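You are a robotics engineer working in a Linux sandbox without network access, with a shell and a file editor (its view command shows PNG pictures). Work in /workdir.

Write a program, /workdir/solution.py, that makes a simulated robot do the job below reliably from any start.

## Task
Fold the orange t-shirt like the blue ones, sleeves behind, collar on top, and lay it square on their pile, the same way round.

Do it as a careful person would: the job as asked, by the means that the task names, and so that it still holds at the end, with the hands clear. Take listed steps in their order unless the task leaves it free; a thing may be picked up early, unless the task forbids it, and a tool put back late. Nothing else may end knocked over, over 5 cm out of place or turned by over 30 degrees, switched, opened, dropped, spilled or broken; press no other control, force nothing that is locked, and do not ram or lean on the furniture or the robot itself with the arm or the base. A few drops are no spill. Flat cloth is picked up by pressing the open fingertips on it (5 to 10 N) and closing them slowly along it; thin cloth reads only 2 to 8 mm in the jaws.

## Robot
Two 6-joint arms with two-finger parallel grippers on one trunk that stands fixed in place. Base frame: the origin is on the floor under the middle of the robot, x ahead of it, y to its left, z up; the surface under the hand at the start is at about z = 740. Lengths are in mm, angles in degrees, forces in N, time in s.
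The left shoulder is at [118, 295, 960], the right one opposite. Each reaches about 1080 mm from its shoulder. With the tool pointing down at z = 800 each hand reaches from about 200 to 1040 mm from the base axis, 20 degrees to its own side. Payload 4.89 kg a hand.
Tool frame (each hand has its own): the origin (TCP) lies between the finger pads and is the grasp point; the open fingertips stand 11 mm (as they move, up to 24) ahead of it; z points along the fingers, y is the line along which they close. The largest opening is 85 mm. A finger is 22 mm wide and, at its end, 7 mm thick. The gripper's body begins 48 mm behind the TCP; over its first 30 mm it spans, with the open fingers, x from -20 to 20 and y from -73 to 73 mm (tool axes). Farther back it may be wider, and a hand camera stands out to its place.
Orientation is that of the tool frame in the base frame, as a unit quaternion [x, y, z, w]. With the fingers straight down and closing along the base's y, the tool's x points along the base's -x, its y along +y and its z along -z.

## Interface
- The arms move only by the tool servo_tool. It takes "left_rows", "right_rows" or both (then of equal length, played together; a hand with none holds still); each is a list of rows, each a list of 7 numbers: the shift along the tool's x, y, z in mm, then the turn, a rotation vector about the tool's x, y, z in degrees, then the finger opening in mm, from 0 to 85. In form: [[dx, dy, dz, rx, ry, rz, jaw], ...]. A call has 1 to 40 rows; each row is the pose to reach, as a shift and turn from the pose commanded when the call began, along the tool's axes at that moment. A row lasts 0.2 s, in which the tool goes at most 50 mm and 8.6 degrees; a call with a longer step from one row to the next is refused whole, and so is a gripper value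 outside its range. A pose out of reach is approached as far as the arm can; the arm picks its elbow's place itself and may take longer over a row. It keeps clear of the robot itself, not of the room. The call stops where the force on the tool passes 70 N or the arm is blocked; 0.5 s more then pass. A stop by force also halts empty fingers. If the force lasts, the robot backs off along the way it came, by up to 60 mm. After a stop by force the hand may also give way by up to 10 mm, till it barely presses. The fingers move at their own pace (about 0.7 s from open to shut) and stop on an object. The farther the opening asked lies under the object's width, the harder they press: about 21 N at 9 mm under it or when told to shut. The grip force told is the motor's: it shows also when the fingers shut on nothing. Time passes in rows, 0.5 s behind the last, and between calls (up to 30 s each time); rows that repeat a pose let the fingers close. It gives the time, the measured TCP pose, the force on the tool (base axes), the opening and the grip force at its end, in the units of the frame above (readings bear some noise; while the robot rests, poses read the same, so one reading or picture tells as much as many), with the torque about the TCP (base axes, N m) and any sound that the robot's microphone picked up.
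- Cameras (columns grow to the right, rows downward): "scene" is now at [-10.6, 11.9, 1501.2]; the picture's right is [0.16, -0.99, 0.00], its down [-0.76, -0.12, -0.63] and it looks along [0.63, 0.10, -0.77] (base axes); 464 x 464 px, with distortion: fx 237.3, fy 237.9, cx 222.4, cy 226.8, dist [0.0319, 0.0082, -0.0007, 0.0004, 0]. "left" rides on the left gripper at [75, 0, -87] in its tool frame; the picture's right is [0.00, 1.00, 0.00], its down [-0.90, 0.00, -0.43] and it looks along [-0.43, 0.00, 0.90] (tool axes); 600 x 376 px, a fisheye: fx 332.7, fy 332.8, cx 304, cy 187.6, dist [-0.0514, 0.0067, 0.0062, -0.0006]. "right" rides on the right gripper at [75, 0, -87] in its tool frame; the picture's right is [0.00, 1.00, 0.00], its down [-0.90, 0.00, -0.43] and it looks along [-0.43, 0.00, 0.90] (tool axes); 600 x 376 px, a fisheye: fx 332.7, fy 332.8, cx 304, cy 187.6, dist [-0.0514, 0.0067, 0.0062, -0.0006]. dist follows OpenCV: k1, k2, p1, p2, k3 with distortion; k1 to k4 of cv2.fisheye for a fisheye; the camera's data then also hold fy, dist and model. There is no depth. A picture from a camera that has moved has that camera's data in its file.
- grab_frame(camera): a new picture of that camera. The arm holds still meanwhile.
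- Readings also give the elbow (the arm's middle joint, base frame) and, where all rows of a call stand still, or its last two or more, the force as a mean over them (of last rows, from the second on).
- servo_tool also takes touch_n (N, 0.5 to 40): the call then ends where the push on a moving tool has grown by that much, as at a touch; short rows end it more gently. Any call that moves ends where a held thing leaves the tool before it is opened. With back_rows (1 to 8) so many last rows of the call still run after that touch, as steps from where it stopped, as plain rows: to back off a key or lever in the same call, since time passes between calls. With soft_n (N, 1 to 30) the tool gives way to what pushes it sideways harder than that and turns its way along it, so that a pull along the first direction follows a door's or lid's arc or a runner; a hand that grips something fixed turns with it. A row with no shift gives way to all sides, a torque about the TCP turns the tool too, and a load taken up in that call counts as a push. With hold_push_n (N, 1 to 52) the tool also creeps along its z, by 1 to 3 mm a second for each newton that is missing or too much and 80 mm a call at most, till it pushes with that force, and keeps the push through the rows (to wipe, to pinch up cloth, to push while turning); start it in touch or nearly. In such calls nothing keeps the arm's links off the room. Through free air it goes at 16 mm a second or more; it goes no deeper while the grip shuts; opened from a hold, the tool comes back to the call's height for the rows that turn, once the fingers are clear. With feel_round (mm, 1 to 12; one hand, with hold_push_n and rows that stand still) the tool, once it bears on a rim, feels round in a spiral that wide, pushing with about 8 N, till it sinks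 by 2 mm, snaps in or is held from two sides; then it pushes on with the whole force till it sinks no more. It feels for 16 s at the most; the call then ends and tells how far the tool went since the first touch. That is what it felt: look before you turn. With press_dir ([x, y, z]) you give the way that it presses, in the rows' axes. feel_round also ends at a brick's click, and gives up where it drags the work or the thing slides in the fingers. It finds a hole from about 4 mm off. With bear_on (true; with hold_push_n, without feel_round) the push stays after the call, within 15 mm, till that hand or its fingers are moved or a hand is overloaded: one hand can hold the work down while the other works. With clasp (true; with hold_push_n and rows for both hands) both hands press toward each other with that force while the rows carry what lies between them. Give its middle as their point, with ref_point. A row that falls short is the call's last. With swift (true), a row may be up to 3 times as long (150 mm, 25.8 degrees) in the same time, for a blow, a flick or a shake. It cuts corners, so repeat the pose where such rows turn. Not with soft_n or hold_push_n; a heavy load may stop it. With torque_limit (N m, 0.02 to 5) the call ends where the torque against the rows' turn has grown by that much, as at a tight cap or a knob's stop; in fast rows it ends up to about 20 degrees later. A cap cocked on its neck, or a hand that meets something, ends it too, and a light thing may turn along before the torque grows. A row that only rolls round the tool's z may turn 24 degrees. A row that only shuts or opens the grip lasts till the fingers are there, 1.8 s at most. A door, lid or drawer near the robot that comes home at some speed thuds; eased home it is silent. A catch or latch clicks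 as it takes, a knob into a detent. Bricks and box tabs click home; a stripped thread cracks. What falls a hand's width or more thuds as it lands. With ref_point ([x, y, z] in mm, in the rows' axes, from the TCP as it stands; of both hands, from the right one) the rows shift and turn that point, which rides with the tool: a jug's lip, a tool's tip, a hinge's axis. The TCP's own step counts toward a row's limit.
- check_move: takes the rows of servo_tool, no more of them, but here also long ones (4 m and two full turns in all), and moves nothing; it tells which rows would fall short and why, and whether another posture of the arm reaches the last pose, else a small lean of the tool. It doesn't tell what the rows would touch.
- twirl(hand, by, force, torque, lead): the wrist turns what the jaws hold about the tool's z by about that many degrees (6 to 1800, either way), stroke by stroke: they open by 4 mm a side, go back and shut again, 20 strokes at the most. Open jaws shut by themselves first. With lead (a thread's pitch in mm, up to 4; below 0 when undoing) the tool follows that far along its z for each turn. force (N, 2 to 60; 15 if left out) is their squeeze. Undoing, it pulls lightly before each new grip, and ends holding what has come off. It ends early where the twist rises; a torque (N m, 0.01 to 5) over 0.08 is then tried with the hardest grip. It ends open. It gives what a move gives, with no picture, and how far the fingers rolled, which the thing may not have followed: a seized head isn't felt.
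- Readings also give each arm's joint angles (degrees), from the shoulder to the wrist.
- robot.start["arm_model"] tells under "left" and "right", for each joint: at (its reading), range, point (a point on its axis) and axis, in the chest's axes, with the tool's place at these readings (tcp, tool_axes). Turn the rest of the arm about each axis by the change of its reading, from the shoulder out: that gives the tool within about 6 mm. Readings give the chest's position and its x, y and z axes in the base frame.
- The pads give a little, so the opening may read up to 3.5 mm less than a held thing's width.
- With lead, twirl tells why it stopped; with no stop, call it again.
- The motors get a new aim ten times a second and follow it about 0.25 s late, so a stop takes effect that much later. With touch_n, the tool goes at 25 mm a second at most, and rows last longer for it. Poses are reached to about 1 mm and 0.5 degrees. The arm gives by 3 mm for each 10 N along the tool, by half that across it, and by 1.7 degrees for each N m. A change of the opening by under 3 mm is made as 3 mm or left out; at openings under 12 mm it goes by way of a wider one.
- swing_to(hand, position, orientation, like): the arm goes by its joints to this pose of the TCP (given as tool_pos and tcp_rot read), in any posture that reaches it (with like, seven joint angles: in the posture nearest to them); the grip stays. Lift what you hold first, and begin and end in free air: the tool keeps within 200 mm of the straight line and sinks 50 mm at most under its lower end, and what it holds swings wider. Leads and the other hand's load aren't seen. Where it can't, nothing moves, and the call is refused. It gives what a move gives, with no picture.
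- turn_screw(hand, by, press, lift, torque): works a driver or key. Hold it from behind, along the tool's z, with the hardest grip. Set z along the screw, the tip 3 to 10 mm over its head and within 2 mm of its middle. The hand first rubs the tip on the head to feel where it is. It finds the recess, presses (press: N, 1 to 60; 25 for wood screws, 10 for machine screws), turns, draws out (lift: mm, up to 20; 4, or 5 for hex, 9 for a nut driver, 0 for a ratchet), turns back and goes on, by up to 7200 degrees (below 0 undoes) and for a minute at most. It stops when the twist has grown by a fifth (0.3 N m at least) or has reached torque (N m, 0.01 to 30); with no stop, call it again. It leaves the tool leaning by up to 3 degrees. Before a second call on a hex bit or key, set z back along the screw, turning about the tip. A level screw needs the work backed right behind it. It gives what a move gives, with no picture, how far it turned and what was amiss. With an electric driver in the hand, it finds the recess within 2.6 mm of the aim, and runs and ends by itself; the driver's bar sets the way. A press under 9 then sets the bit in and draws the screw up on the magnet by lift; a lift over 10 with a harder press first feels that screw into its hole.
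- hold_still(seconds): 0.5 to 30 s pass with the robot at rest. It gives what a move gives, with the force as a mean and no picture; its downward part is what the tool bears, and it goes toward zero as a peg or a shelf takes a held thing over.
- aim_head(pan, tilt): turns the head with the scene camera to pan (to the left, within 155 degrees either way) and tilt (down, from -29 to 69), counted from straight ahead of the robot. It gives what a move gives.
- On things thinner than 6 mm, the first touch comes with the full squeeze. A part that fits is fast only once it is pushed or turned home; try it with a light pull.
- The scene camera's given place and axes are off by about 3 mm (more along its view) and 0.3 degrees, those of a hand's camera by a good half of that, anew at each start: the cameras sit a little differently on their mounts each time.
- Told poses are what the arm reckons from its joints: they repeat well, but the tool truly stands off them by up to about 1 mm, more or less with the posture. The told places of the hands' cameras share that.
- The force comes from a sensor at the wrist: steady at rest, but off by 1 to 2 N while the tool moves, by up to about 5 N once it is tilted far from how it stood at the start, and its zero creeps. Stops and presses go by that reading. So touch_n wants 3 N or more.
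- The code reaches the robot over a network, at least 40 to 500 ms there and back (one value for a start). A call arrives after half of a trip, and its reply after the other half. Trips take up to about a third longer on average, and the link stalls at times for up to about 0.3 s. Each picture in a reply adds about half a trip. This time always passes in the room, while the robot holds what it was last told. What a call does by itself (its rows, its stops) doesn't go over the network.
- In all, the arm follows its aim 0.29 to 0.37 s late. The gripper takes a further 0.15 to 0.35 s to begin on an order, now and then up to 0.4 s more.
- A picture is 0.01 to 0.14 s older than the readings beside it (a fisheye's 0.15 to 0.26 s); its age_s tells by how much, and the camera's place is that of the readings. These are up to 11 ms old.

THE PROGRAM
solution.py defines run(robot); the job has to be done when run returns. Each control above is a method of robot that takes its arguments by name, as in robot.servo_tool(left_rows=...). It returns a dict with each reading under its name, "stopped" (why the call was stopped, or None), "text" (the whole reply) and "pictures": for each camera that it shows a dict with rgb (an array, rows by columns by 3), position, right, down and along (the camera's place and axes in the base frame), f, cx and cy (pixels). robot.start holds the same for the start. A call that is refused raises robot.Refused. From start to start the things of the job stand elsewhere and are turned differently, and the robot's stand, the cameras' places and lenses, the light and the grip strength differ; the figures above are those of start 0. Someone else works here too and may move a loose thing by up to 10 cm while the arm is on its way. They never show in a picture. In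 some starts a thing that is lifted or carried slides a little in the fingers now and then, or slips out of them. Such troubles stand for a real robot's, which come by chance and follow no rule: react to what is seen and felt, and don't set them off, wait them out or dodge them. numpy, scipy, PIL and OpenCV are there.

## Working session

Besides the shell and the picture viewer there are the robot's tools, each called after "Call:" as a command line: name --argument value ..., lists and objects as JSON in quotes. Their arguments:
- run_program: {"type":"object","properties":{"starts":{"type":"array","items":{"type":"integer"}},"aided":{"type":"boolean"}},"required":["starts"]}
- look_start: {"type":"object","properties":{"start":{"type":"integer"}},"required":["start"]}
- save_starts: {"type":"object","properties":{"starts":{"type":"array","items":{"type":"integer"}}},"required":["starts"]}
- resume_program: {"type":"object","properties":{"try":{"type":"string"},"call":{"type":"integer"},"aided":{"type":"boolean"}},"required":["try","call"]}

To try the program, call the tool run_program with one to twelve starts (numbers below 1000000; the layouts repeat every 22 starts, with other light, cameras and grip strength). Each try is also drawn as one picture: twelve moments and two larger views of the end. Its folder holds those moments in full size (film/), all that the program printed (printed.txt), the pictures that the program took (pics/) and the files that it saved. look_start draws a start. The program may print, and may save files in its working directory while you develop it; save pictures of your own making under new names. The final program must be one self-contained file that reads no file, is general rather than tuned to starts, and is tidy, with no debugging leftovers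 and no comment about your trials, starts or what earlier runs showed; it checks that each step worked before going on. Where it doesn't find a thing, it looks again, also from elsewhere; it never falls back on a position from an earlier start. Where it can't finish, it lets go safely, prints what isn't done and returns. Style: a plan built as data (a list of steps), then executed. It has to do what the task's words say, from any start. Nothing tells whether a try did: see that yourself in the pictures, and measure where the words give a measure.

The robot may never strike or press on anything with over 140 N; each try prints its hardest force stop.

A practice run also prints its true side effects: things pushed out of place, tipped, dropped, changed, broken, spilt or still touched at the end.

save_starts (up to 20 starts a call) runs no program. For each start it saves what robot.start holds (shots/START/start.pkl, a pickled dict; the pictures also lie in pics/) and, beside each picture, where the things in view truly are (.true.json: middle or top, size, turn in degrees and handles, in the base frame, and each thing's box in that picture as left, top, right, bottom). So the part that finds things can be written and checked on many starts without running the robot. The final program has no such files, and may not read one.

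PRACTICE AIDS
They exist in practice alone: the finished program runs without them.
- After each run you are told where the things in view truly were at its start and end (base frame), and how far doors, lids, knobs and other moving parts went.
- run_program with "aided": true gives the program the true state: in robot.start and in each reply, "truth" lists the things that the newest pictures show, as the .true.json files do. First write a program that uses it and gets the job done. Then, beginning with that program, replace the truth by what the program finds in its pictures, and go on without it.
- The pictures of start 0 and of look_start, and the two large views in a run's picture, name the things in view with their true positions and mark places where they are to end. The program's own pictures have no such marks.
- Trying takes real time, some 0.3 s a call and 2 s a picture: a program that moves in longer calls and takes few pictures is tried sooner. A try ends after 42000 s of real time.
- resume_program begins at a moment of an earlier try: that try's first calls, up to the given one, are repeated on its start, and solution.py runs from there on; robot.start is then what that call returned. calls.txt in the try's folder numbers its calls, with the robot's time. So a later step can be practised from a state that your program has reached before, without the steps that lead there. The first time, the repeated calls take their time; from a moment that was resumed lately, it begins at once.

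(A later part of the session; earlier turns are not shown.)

View /workdir/pics/starts0.png

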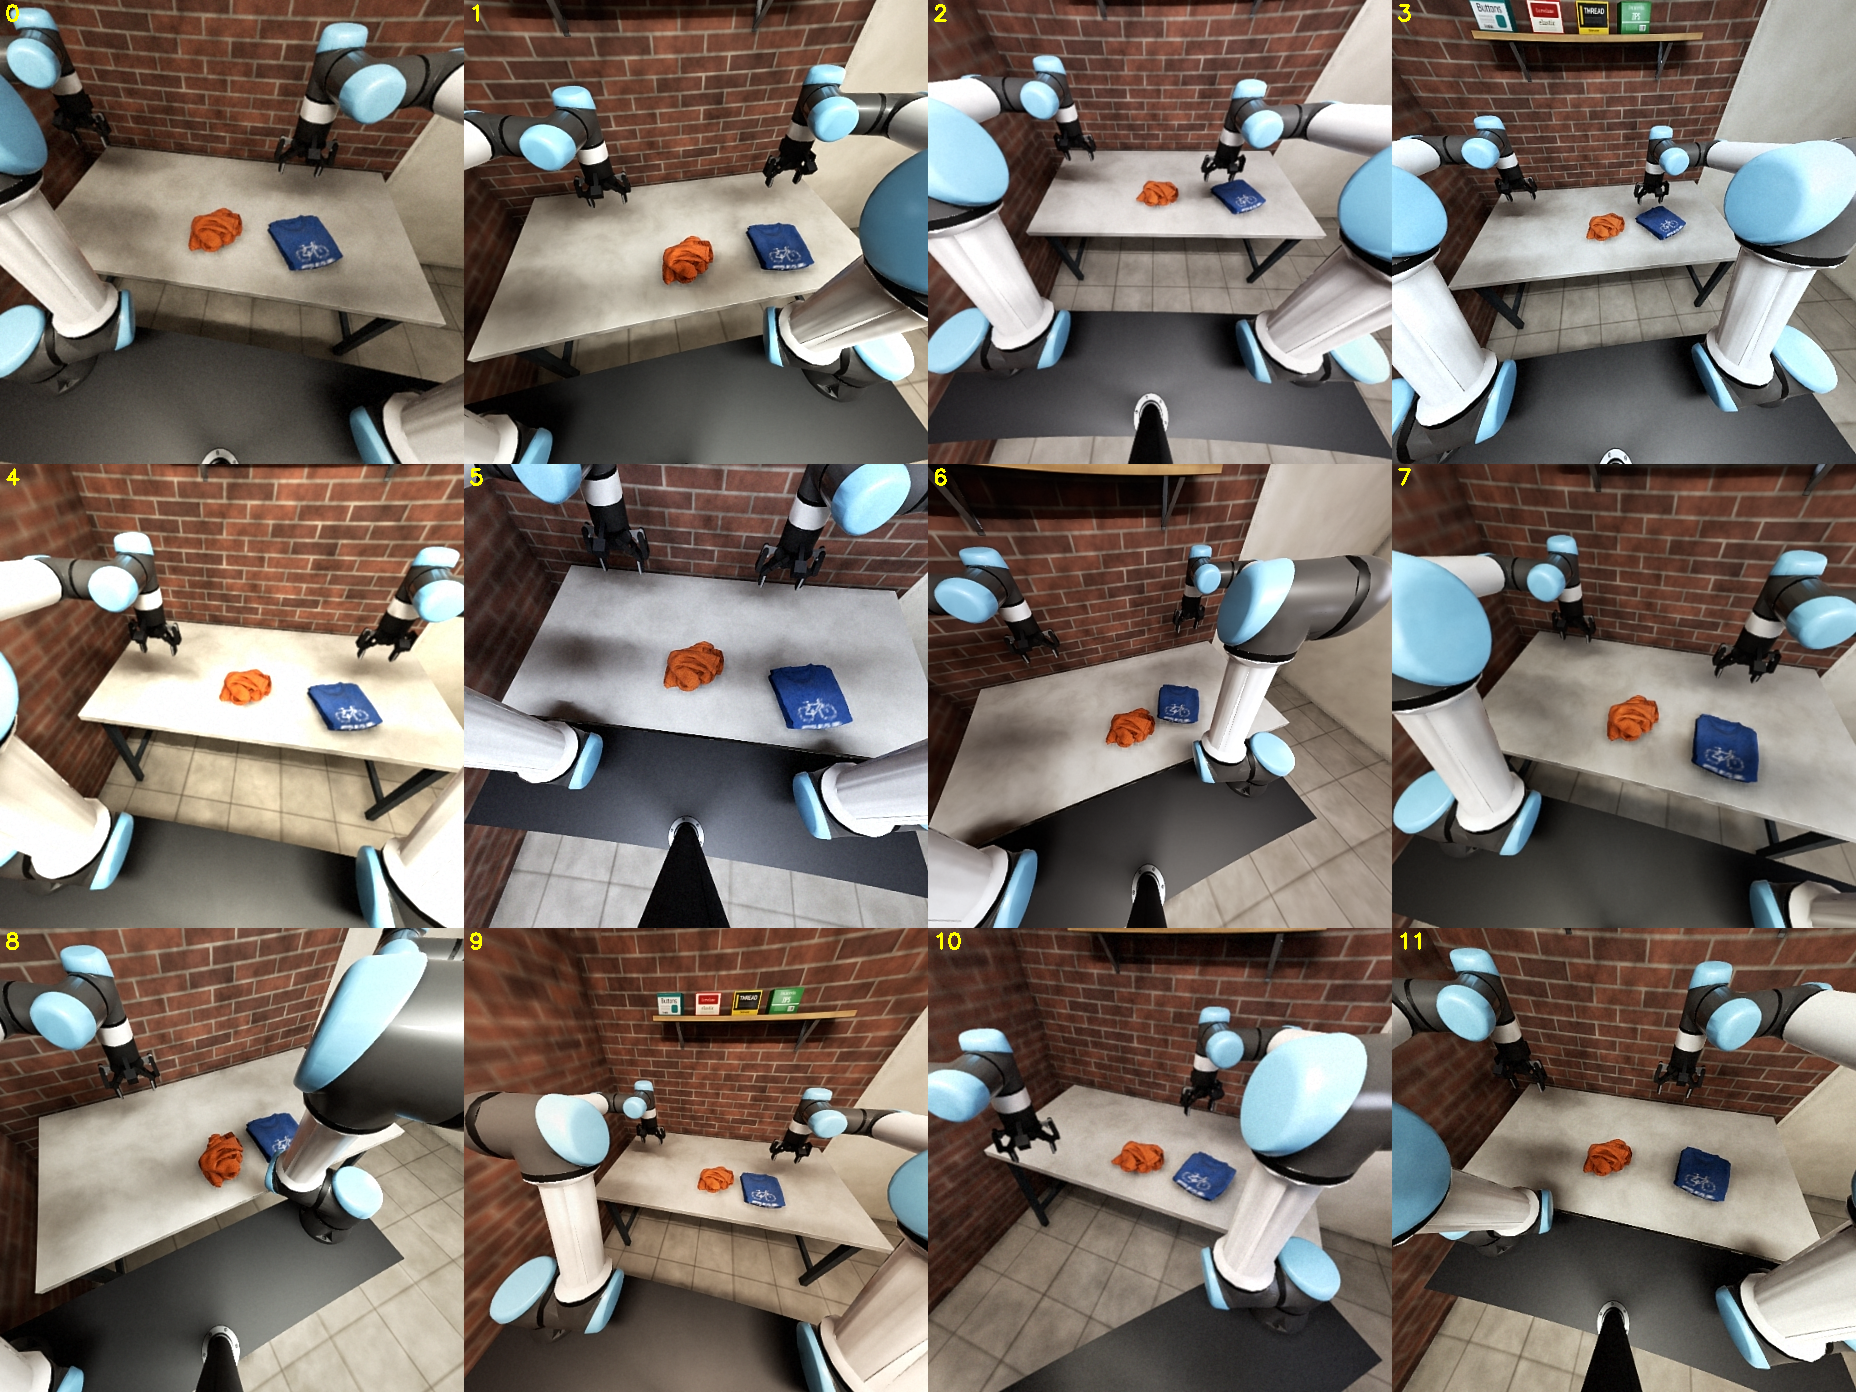

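View /workdir/pics/starts1.png

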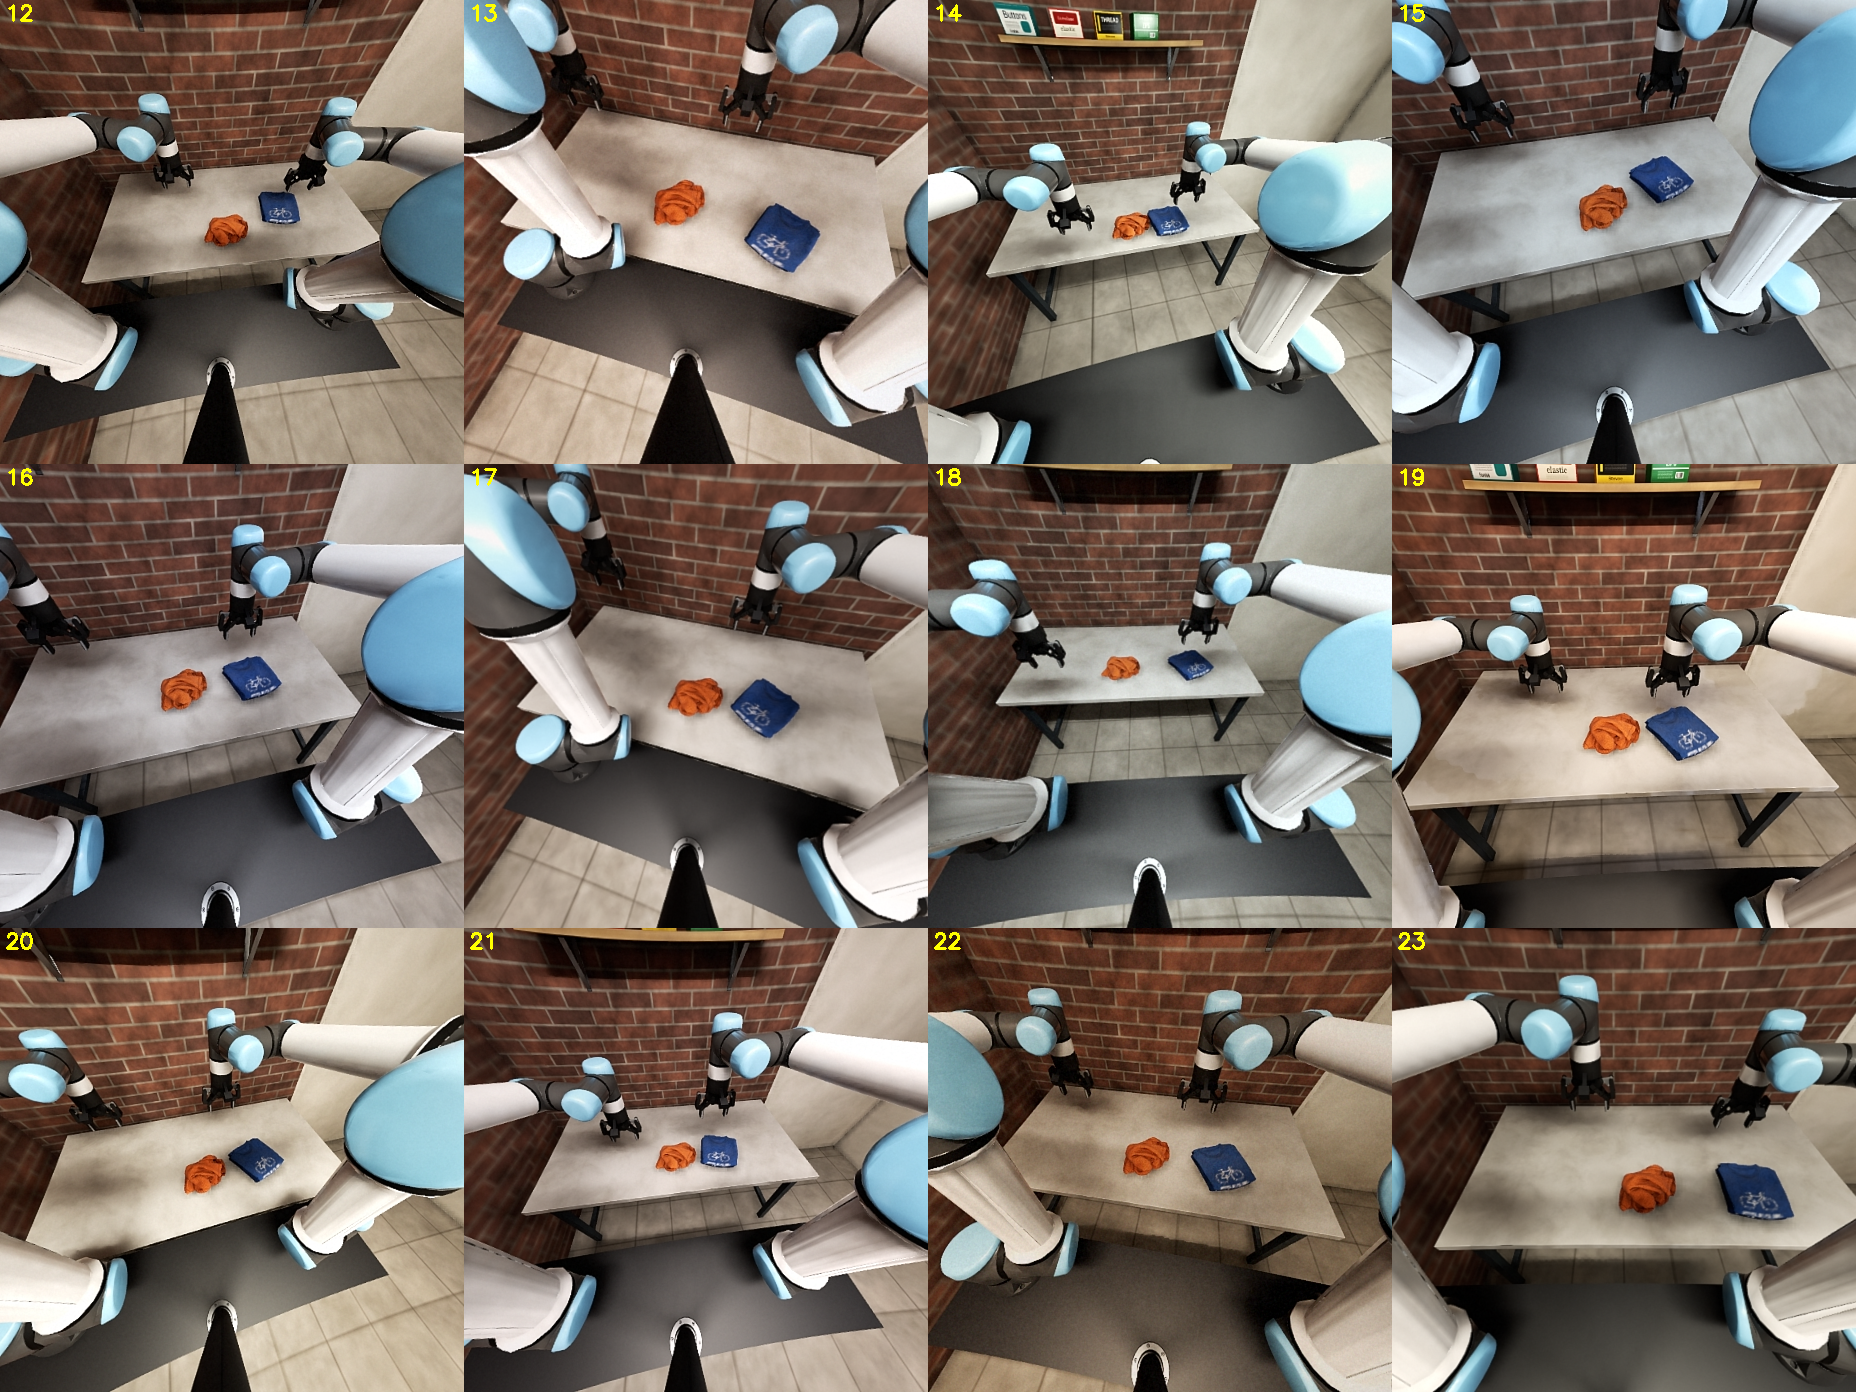

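```bash
mkdir -p /workdir/dev && cd /workdir/dev && cat > cam.py <<'EOF'
import numpy as np, cv2

def project(pic, pts):
    """Pixels (..., 2) and depth along the view of base-frame points."""
    d = np.asarray(pts, float) - np.asarray(pic["position"], float)
    x, y, z = d @ np.asarray(pic["right"]), d @ np.asarray(pic["down"]), d @ np.asarray(pic["along"])
    k = list(pic.get("dist", [])) + [0.0] * 5
    if pic.get("model") == "fisheye":
        r = np.hypot(x, y) + 1e-9
        t = np.arctan2(r, z)
        t2 = t * t
        s = t * (1 + t2 * (k[0] + t2 * (k[1] + t2 * (k[2] + t2 * k[3])))) / r
        u, v = x * s, y * s
    else:
        zz = np.maximum(z, 1e-3)
        a, b = x / zz, y / zz
        r2 = np.minimum(a * a + b * b, 4.0)
        s = 1 + r2 * (k[0] + r2 * (k[1] + r2 * k[4]))
        u = a * s + 2 * k[2] * a * b + k[3] * (r2 + 2 * a * a)
        v = b * s + k[2] * (r2 + 2 * b * b) + 2 * k[3] * a * b
    return np.stack([pic["cx"] + pic["f"] * u, pic["cy"] + pic.get("fy", pic["f"]) * v], -1), z

def ortho(pic, z=740, x0=100, x1=1400, y0=-1100, y1=1100, res=4):
    xs = np.arange(x1, x0, -res); ys = np.arange(y1, y0, -res)
    X, Y = np.meshgrid(xs, ys, indexing='ij')
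    uv, d = project(pic, np.stack([X, Y, np.full(X.shape, z)], -1))
    uv[d < 1] = -10
    return cv2.remap(pic['rgb'], uv[..., 0].astype('f4'), uv[..., 1].astype('f4'), cv2.INTER_LINEAR)
EOF
python3 -c "
from cam import *
import pickle
ims=[]
for i in range(24):
    s=pickle.load(open(f'../shots/{i}/start.pkl','rb'))
    p=s['pictures']['scene']
    if i<24: print(i,p['position'],p['f'],p['model'],p['dist'][:2],s['pictures']['left']['f'],s['pictures']['left'].get('model'),s['pictures']['left']['rgb'].shape,np.round(s['pictures']['left']['position']-s['left_tool_pos']),s['arm_model']['left']['point'][0],s['chest position'][2])
    im=ortho(p,res=5)
    for x in range(200,1400,200): cv2.line(im,(0,(1400-x)//5),(440,(1400-x)//5),(0,255,0) if x!=1000 else (255,0,0),1)
    for y in range(-1000,1100,500): cv2.line(im,((1100-y)//5,0),((1100-y)//5,260),(0,255,0),1)
    cv2.putText(im,str(i),(5,20),0,0.7,(255,255,0),2)
    ims.append(im)
cv2.imwrite('../pics/ortho.png',np.vstack([np.hstack(ims[4*r:4*r+4]) for r in range(6)])[:,:,::-1])
"
```

```text
0 [ -10.6   11.9 1501.2] 237.3 radial [0.0319 0.0082] 332.7 fisheye (376, 600, 3) [-74.  -0.  88.] [60.0, 420.0, 0.0] 960.2
1 [  -8.4  -15.2 1505.4] 224.3 radial [0.0319 0.0082] 332.7 fisheye (376, 600, 3) [-74.   0.  88.] [60.0, 420.0, 0.0] 959.9
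2 [-1.1200e+01  1.1000e+00  1.4991e+03] 188.7 radial [0.0319 0.0082] 332.7 fisheye (376, 600, 3) [-74.  -0.  88.] [60.0, 420.0, 0.0] 960.0
3 [  -4.8   -9.8 1509.9] 184.7 radial [0.0319 0.0082] 332.7 fisheye (376, 600, 3) [-74.   0.  88.] [60.0, 420.0, 0.0] 960.0
4 [  -6.9   12.7 1507.1] 239.8 radial [0.0319 0.0082] 332.7 fisheye (376, 600, 3) [-74.  -0.  88.] [60.0, 420.0, 0.0] 959.9
5 [ -24.4    7.4 1485.1] 234.9 radial [0.0319 0.0082] 332.7 fisheye (376, 600, 3) [-74.   0.  88.] [60.0, 420.0, 0.0] 959.9
6 [ -13.1  -26.4 1502.8] 178.1 radial [0.0319 0.0082] 332.7 fisheye (376, 600, 3) [-74.  -0.  88.] [60.0, 420.0, 0.0] 960.1
7 [  -9.2   18.8 1505.2] 227.8 radial [0.0319 0.0082] 332.7 fisheye (376, 600, 3) [-74.  -0.  88.] [60.0, 420.0, 0.0] 960.1
8 [ -20.6  -29.5 1495.1] 221.9 radial [0.0319 0.0082] 332.7 fisheye (376, 600, 3) [-74.  -0.  88.] [60.0, 420.0, 0.0] 960.0
9 [  -1.9   16.2 1517.9] 167.3 radial [0.0319 0.0082] 332.7 fisheye (376, 600, 3) [-74.   0.  88.] [60.0, 420.0, 0.0] 960.1
10 [  -9.9  -33.3 1512.3] 238.7 radial [0.0319 0.0082] 332.7 fisheye (376, 600, 3) [-74.  -0.  88.] [60.0, 420.0, 0.0] 960.0
11 [ -15.8   15.1 1495.3] 188.8 radial [0.0319 0.0082] 332.7 fisheye (376, 600, 3) [-74.   0.  88.] [60.0, 420.0, 0.0] 960.0
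12 [ -14.7   -8.5 1495.2] 166.9 radial [0.0319 0.0082] 332.7 fisheye (376, 600, 3) [-74.   0.  88.] [60.0, 420.0, 0.0] 959.9
13 [ -24.2   16.6 1487. ] 214.0 radial [0.0319 0.0082] 332.7 fisheye (376, 600, 3) [-74.  -0.  88.] [60.0, 420.0, 0.0] 960.0
14 [  -5.4  -17.1 1510.9] 185.8 radial [0.0319 0.0082] 332.7 fisheye (376, 600, 3) [-74.  -0.  88.] [60.0, 420.0, 0.0] 960.0
15 [ -18.2  -15.1 1492.7] 221.2 radial [0.0319 0.0082] 332.7 fisheye (376, 600, 3) [-74.  -0.  88.] [60.0, 420.0, 0.0] 960.0
16 [ -12.1  -16.9 1500.5] 211.1 radial [0.0319 0.0082] 332.7 fisheye (376, 600, 3) [-74.  -0.  88.] [60.0, 420.0, 0.0] 959.9
17 [ -18.6   19.5 1493.3] 200.0 radial [0.0319 0.0082] 332.7 fisheye (376, 600, 3) [-74.  -0.  87.] [60.0, 420.0, 0.0] 960.0
18 [  -9.1   -3.9 1502.3] 176.6 radial [0.0319 0.0082] 332.7 fisheye (376, 600, 3) [-74.  -0.  88.] [60.0, 420.0, 0.0] 960.0
19 [-1.1000e+00 -4.2000e+00  1.5163e+03] 239.1 radial [0.0319 0.0082] 332.7 fisheye (376, 600, 3) [-74.  -0.  88.] [60.0, 420.0, 0.0] 960.0
20 [ -14.1  -19.5 1498.6] 170.9 radial [0.0319 0.0082] 332.7 fisheye (376, 600, 3) [-74.   0.  88.] [60.0, 420.0, 0.0] 960.0
21 [  -9.6  -10.3 1502.2] 167.2 radial [0.0319 0.0082] 332.7 fisheye (376, 600, 3) [-74.  -0.  88.] [60.0, 420.0, 0.0] 959.9
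22 [ -11.    12.2 1500.7] 203.1 radial [0.0319 0.0082] 332.7 fisheye (376, 600, 3) [-74.  -0.  88.] [60.0, 420.0, 0.0] 960.2
23 [-7.4000e+00  5.0000e-01  1.5047e+03] 235.0 radial [0.0319 0.0082] 332.7 fisheye (376, 600, 3) [-74.   0.  88.] [60.0, 420.0, 0.0] 959.9
```

View /workdir/pics/ortho.png

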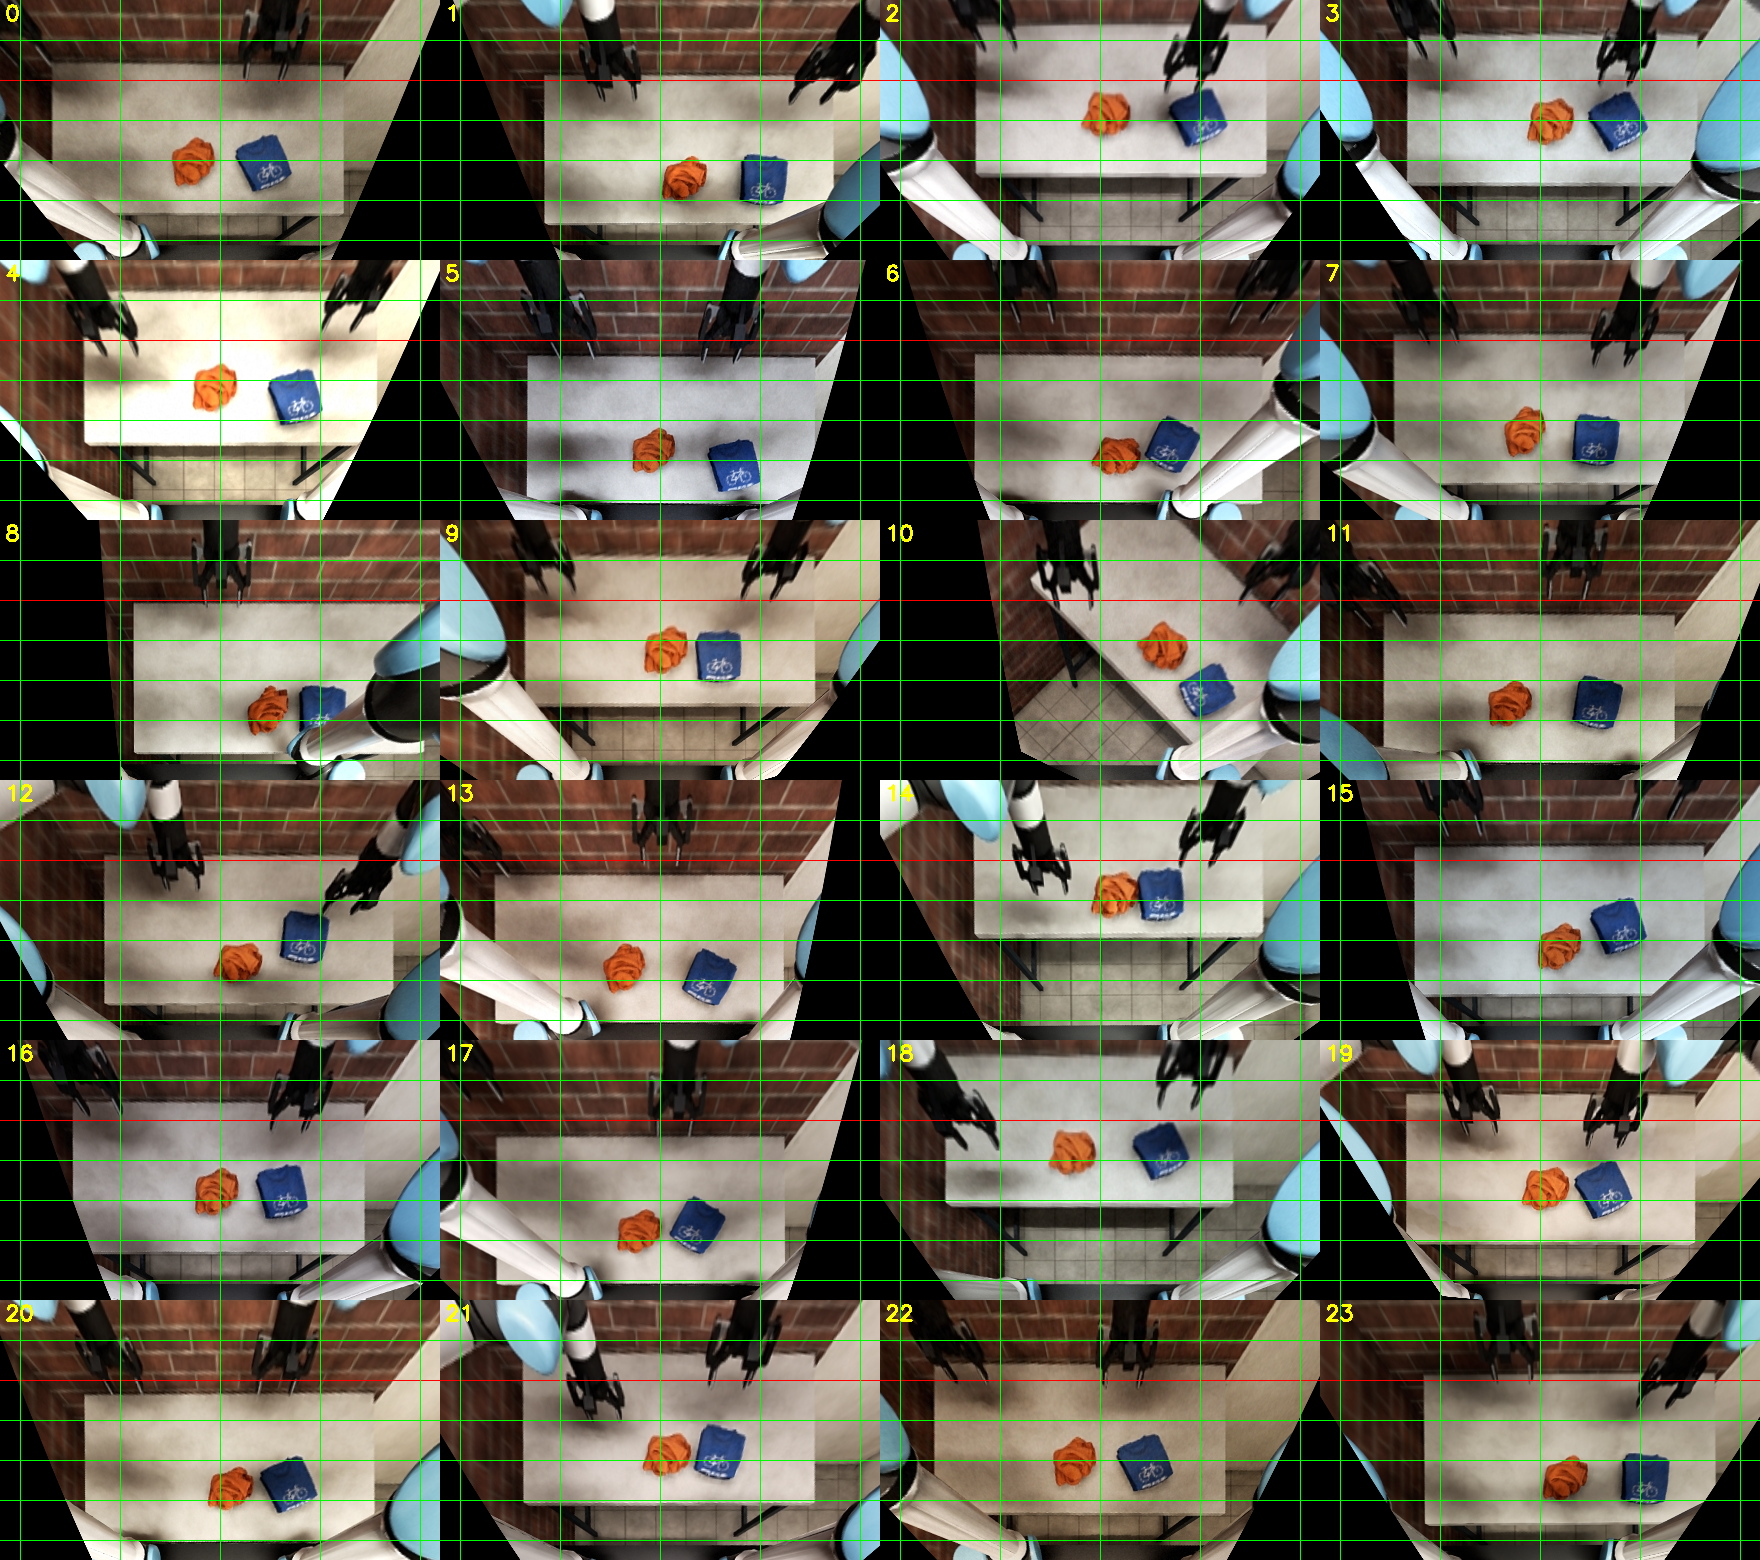

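```bash
cd /workdir/dev
cat > xlib.py <<'EOF'
import time, pickle
import numpy as np, cv2
from scipy.spatial.transform import Rotation as Rot, Slerp

HANDS = ("left", "right")
def down(yaw=0.0, tilt=0.0, toward=0.0):
    R = Rot.from_euler("z", yaw, degrees=True) * Rot.from_quat([0, 1, 0, 0])
    a = np.radians(toward)
    return Rot.from_rotvec(np.radians(tilt) * np.array([np.sin(a), -np.cos(a), 0])) * R

class Bot:
    def __init__(s, robot):
        s.r = robot; s.last = robot.start; s.n = 0
        s.jaw = {h: (85.0 if robot.start[h + "_width"] > 80 else 0.0 if robot.start[h + "_gripper_force"] > 3 else robot.start[h + "_width"]) for h in HANDS}
        s.t0 = time.time()
    def pos(s, h): return np.array(s.last[h + "_tool_pos"], float)
    def rot(s, h): return Rot.from_quat(s.last[h + "_tcp_rot"])
    def log(s, tag):
        l = s.last
        print(f"[{time.time()-s.t0:5.0f}s t={l['t']:.1f}] {tag}", *[f"{h[0]}:{l[h+'_tool_pos']} F{l[h+'_wrist_force']} w{l[h+'_width']} g{l[h+'_gripper_force']}" for h in HANDS], l["stopped"], flush=True)
    def move(s, step=40.0, turn=8.0, n=1, tag="move", **kw):
        goals = {h: kw.pop(h) for h in HANDS if h in kw}
        tr = {}
        for h, g in goals.items():
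            p, R, j = (list(g) + [None] * 3)[:3]
            p = s.pos(h) if p is None else np.array(p, float); R = s.rot(h) if R is None else R
            j = s.jaw[h] if j is None else j
            rv = (s.rot(h).inv() * R).as_rotvec(degrees=True)
            n = max(n, int(np.ceil(np.linalg.norm(p - s.pos(h)) / step)), int(np.ceil(np.linalg.norm(rv) / turn)))
            tr[h] = (s.pos(h), s.rot(h), s.jaw[h], p, rv, j)
        paths = {h: [(p0 + (p - p0) * k / n, R0 * Rot.from_rotvec(rv * k / n, degrees=True), j0 + (j - j0) * k / n) for k in range(1, n + 1)] for h, (p0, R0, j0, p, rv, j) in tr.items()}
        return s.play(paths, tag=tag, **kw)
    def play(s, paths, tag="play", **kw):
        n = len(next(iter(paths.values())))
        for a in range(0, n, 40):
            args = {}
            for h, path in paths.items():
                Ri = s.rot(h).inv(); p0 = s.pos(h)
                args[h + "_rows"] = [[*map(float, Ri.apply(p - p0)), *map(float, (Ri * R).as_rotvec(degrees=True)), float(np.clip(j, 0, 85))] for p, R, j in path[a:a + 40]]
                s.jaw[h] = args[h + "_rows"][-1][6]
            s.last = s.r.servo_tool(**args, **kw)
            if s.last["stopped"]: break
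        s.log(tag)
        return s.last
    def look(s, cam, name=None):
        r = s.r.grab_frame(camera=cam)
        s.n += 1
        pickle.dump((r["pictures"][cam], r.get("truth")), open(f"f{s.n:03d}_{name or cam}.pkl", "wb"))
        if r.get("truth"):
            for t in r["truth"]:
                if isinstance(t, dict) and "orange" in t.get("name", ""): print("   truth", {k: v for k, v in t.items() if k in ("own_corners", "neck", "lies_open", "top_z")})
        return r["pictures"][cam]
EOF
cat > e1.py <<'EOF'
def run(robot):
    b = Bot(robot)
    print(str(robot.start.get("truth"))[:600])
    b.move(right=([540, -215, 950], down(0)), left=([540, 126, 980], down(0)))
    print(b.last["text"]); print(b.last["pictures"].keys())
    b.look("right"); b.look("left")
    b.move(right=([500, -400, 1050], down(0)), left=([573, 126, 860], down(0), 60))
    b.move(left=([573, 126, 745],), step=5, touch_n=5)
    print(b.last["text"])
    b.look("left")
    b.move(left=(None, None, 0), n=8)
    b.move(left=([573, 126, 1300],))
    print(b.last["text"])
    b.look("scene"); b.look("left")
    b.last = robot.aim_head(pan=10, tilt=35)
    for yaw in (-60, -120, 0, 60):
        b.move(left=(None, down(yaw)))
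        b.look("scene")
EOF
cat xlib.py e1.py > ../solution.py
```

```text
(no output)
```

Call:
run_program --starts '[0]' --aided true

```text
start 0: the program ran to its end; ended at 32 s after 19 calls; force stops 0; side effects: club tee is still touched; picture: runs/004_start0/film.png
truly, at the start (base frame, mm): orange t-shirt middle [573.0, 126.0, 770.0], its own corners (two of the hem, then the upper outer ends) [[492.0, 127.0, 742.0], [569.0, 96.0, 745.0], [582.0, 40.0, 741.0], [497.0, 199.0, 741.0]], the middle of its top edge [675.0, 127.0, 749.0], 18% lying open; folded blue t-shirt middle [569.0, -215.0, 771.0], turned -65.0 degrees; folded blue t-shirt middle [577.0, -207.0, 750.0], turned -68.0 degrees
truly, at the end (base frame, mm): orange t-shirt middle [577.0, 127.0, 1107.0], its own corners (two of the hem, then the upper outer ends) [[626.0, 74.0, 1104.0], [586.0, 125.0, 1160.0], [653.0, 152.0, 1029.0], [565.0, 41.0, 910.0]], the middle of its top edge [588.0, 213.0, 929.0], 11% lying open; folded blue t-shirt middle [569.0, -215.0, 771.0], turned -65.0 degrees; folded blue t-shirt middle [577.0, -207.0, 750.0], turned -68.0 degrees
51.6] F[-0.3, -0.3, -0.4] w85.1 g0.0 None
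t: 17.8
left_tool_pos: [575.3, 123.6, 1296.9]
left_tcp_rot: [0.0, 1.0, 0.0, 0.0]
left_wrist_force: [0.1, -0.5, -1.5]
left_moment: [0.07, 0.01, 0.0]
left_width: 12.4
left_gripper_force: 18.8
left_joint angles: [16.9, 17.5, 0.0, 46.2, 63.7, 90.0, 16.9]
left_elbow: [180.0, 375.9, 1364.9]
right_tool_pos: [500.0, -399.0, 1051.6]
right_tcp_rot: [-0.002, 1.0, -0.002, 0.0]
right_wrist_force: [-0.3, -0.3, -0.4]
right_moment: [0.03, -0.04, 0.0]
right_width: 85.1
right_gripper_force: 0.0
right_joint angles: [-14.8, -8.5, 0.0, 111.3, 102.9, 90.3, -15.0]
right_elbow: [1.0, -397.2, 1380.0]
left joints allow a turn about the tool's z of: [190.0, -150.0]
chest position: [0.2, 0.1, 960.2]
chest axes: [[1.0, 0.0, -0.0001], [0.0, 1.0, 0.0], [0.0001, 0.0, 1.0]]
head pan, tilt: [8.9, 50.7]
   truth {'top_z': 1301.0, 'own_corners': [[513.0, 63.0, 1119.0], [565.0, 111.0, 1167.0], [632.0, 61.0, 1113.0], [498.0, 141.0, 939.0]], 'lies_open': 0.12, 'neck': [691.0, 102.0, 1100.0]}
   truth {'top_z': 1302.0, 'own_corners': [[513.0, 63.0, 1119.0], [565.0, 110.0, 1168.0], [633.0, 60.0, 1114.0], [500.0, 142.0, 939.0]], 'lies_open': 0.12, 'neck': [693.0, 101.0, 1102.0]}
[  244s t=22.0] move l:[575.5, 123.5, 1296.9] F[0.0, -1.1, -0.5] w11.5 g16.6 r:[499.9, -399.0, 1051.6] F[-0.1, -0.3, -0.3] w85.1 g0.1 None
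   truth {'top_z': 1301.0, 'own_corners': [[491.0, 142.0, 1115.0], [559.0, 125.0, 1165.0], [551.0, 41.0, 1110.0], [555.0, 195.0, 933.0]], 'lies_open': 0.12, 'neck': [612.0, 9.0, 1099.0]}
[  281s t=24.6] move l:[575.6, 123.4, 1297.2] F[0.3, -1.1, -0.9] w10.8 g14.7 r:[500.0, -399.0, 1051.6] F[-0.3, -0.4, -0.6] w85.1 g0.1 None
   truth {'top_z': 1298.0, 'own_corners': [[535.0, 202.0, 1113.0], [562.0, 139.0, 1165.0], [494.0, 88.0, 1105.0], [623.0, 176.0, 924.0]], 'lies_open': 0.12, 'neck': [503.0, 23.0, 1096.0]}
[  336s t=28.6] move l:[575.9, 123.2, 1297.8] F[0.2, -0.3, -0.9] w9.5 g13.2 r:[500.0, -399.0, 1051.6] F[-0.2, -0.1, -0.3] w85.1 g0.1 None
   truth {'top_z': 1298.0, 'own_corners': [[559.0, 53.0, 1106.0], [580.0, 114.0, 1161.0], [665.0, 89.0, 1033.0], [516.0, 66.0, 916.0]], 'lies_open': 0.11, 'neck': [648.0, 165.0, 932.0]}
[  365s t=31.2] move l:[576.0, 123.1, 1297.7] F[-0.2, -0.7, -1.3] w8.8 g19.2 r:[500.0, -399.0, 1051.6] F[-0.4, -0.1, 0.0] w85.1 g0.0 None
   truth {'top_z': 1298.0, 'own_corners': [[629.0, 76.0, 1105.0], [586.0, 125.0, 1160.0], [653.0, 157.0, 1029.0], [574.0, 37.0, 911.0]], 'lies_open': 0.11, 'neck': [584.0, 217.0, 930.0]}
```

```bash
cd /workdir; ls runs/004_start0 runs/004_start0/*/; grep -E '^\[|truth|dict_keys' runs/004_start0/printed.txt | cut -c1-220 | head -14; cat runs/004_start0/calls.txt | cut -c1-150
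```

```text
runs/004_start0:
calls.txt
f001_right.pkl
f002_left.pkl
f003_left.pkl
f004_scene.pkl
f005_left.pkl
f006_scene.pkl
f007_scene.pkl
f008_scene.pkl
f009_scene.pkl
film
film.png
pics
printed.txt
solution.py

runs/004_start0/film/:
00_0s.png
01_6s.png
02_6s.png
03_14s.png
04_18s.png
05_22s.png
06_22s.png
07_25s.png
08_29s.png
09_31s.png
10_31s.png
11_32s.png

runs/004_start0/pics/:
000_left.json
000_left.png
000_right.json
000_right.png
000_scene.json
000_scene.png
002_right.json
002_right.png
003_left.json
003_left.png
007_left.json
007_left.png
011_scene.json
011_scene.png
012_left.json
012_left.png
015_scene.json
015_scene.png
017_scene.json
017_scene.png
019_scene.json
019_scene.png
021_scene.json
021_scene.png
[{'name': 'orange t-shirt', 'centre': [573.0, 126.0, 770.0], 'corners': [[459.0, 196.0, 755.0], [589.0, 21.0, 753.0], [691.0, 119.0, 746.0], [548.0, 224.0, 749.0]], 'top_z': 828.0, 'own_corners': [[492.0, 127.0, 742.0], 
[    2s t=3.1] move l:[540.2, 125.1, 979.4] F[0.6, 0.4, -0.3] w85.1 g0.1 r:[539.9, -215.5, 949.8] F[-0.3, 0.2, 0.2] w85.1 g0.1 None
dict_keys([])
   truth {'top_z': 828.0, 'own_corners': [[492.0, 127.0, 742.0], [569.0, 96.0, 745.0], [582.0, 40.0, 741.0], [497.0, 199.0, 741.0]], 'lies_open': 0.18, 'neck': [675.0, 127.0, 749.0]}
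   truth {'top_z': 828.0, 'own_corners': [[492.0, 127.0, 742.0], [569.0, 96.0, 745.0], [582.0, 40.0, 741.0], [497.0, 199.0, 741.0]], 'lies_open': 0.18, 'neck': [675.0, 127.0, 749.0]}
[    5s t=5.7] move l:[573.1, 126.6, 859.9] F[-0.4, 0.2, 0.1] w59.9 g0.1 r:[499.7, -399.4, 1051.7] F[0.2, 0.4, -0.4] w85.1 g0.1 None
[   48s t=9.9] move l:[574.0, 126.1, 784.2] F[-0.1, 0.2, 2.6] w59.9 g0.1 r:[500.1, -399.0, 1051.6] F[0.4, -0.2, -0.1] w85.1 g0.1 stopped in row 18 (left hand): the force on the tool changed by as much as was asked; the c
   truth {'top_z': 797.0, 'own_corners': [[492.0, 127.0, 742.0], [569.0, 95.0, 743.0], [584.0, 40.0, 741.0], [498.0, 199.0, 741.0]], 'lies_open': 0.18, 'neck': [677.0, 125.0, 751.0]}
[  135s t=14.5] move l:[573.6, 125.8, 786.2] F[-1.9, -0.7, 7.7] w14.4 g20.6 r:[499.7, -399.0, 1051.7] F[0.1, -0.1, -0.4] w85.1 g0.0 None
[  187s t=17.8] move l:[575.3, 123.6, 1296.9] F[0.1, -0.5, -1.5] w12.4 g18.8 r:[500.0, -399.0, 1051.6] F[-0.3, -0.3, -0.4] w85.1 g0.0 None
   truth {'top_z': 1301.0, 'own_corners': [[513.0, 63.0, 1119.0], [565.0, 111.0, 1167.0], [632.0, 61.0, 1113.0], [498.0, 141.0, 939.0]], 'lies_open': 0.12, 'neck': [691.0, 102.0, 1100.0]}
   truth {'top_z': 1302.0, 'own_corners': [[513.0, 63.0, 1119.0], [565.0, 110.0, 1168.0], [633.0, 60.0, 1114.0], [500.0, 142.0, 939.0]], 'lies_open': 0.12, 'neck': [693.0, 101.0, 1102.0]}
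[  244s t=22.0] move l:[575.5, 123.5, 1296.9] F[0.0, -1.1, -0.5] w11.5 g16.6 r:[499.9, -399.0, 1051.6] F[-0.1, -0.3, -0.3] w85.1 g0.1 None
   truth {'top_z': 1301.0, 'own_corners': [[491.0, 142.0, 1115.0], [559.0, 125.0, 1165.0], [551.0, 41.0, 1110.0], [555.0, 195.0, 933.0]], 'lies_open': 0.12, 'neck': [612.0, 9.0, 1099.0]}
1 3.1 s servo_tool
2 3.2 s grab_frame
3 3.5 s grab_frame
4 5.7 s servo_tool
5 9.9 s servo_tool
6 10.1 s grab_frame
7 14.5 s servo_tool
8 17.8 s servo_tool
9 18.0 s grab_frame
10 18.2 s grab_frame
11 19.6 s aim_head
12 22.0 s servo_tool
13 22.2 s grab_frame
14 24.6 s servo_tool
15 24.8 s grab_frame
16 28.6 s servo_tool
17 28.8 s grab_frame
18 31.2 s servo_tool
19 31.4 s grab_frame
```

View /workdir/runs/004_start0/film.png

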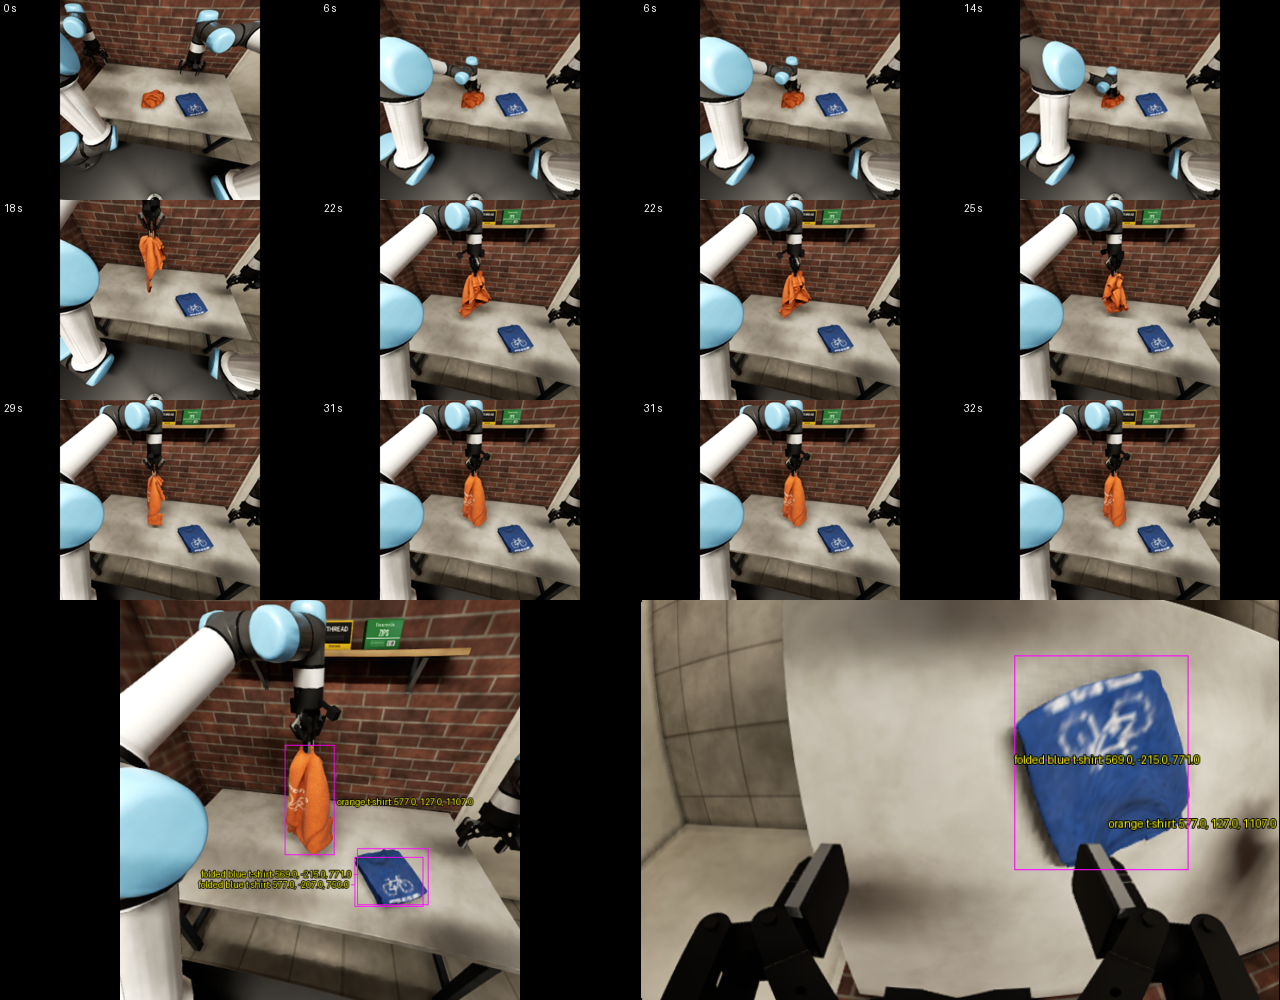

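```bash
cd /workdir; which gcc g++ cc clang tcc rustc go as ld node java; python3 --version; pip list 2>/dev/null | head -50; lscpu | grep -E 'Model name|Flags' | cut -c1-900; python3 -c "
import cv2,numpy as np
r='runs/004_start0/pics/'
a=[cv2.imread(r+n+'.png') for n in ('002_right','003_left','007_left','012_left')]
cv2.imwrite('pics/a.png',cv2.resize(np.vstack([np.hstack(a[:2]),np.hstack(a[2:])]),None,fx=1.3,fy=1.3,interpolation=cv2.INTER_CUBIC))"
```

```text
Python 3.13.15which: no gcc in (/usr/local/sbin:/usr/local/bin:/usr/sbin:/usr/bin:/sbin:/bin)
which: no g++ in (/usr/local/sbin:/usr/local/bin:/usr/sbin:/usr/bin:/sbin:/bin)
which: no cc in (/usr/local/sbin:/usr/local/bin:/usr/sbin:/usr/bin:/sbin:/bin)
which: no clang in (/usr/local/sbin:/usr/local/bin:/usr/sbin:/usr/bin:/sbin:/bin)
which: no tcc in (/usr/local/sbin:/usr/local/bin:/usr/sbin:/usr/bin:/sbin:/bin)
which: no rustc in (/usr/local/sbin:/usr/local/bin:/usr/sbin:/usr/bin:/sbin:/bin)
which: no go in (/usr/local/sbin:/usr/local/bin:/usr/sbin:/usr/bin:/sbin:/bin)
which: no as in (/usr/local/sbin:/usr/local/bin:/usr/sbin:/usr/bin:/sbin:/bin)
which: no ld in (/usr/local/sbin:/usr/local/bin:/usr/sbin:/usr/bin:/sbin:/bin)
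which: no node in (/usr/local/sbin:/usr/local/bin:/usr/sbin:/usr/bin:/sbin:/bin)
which: no java in (/usr/local/sbin:/usr/local/bin:/usr/sbin:/usr/bin:/sbin:/bin)
bash: lscpu: command not found
```

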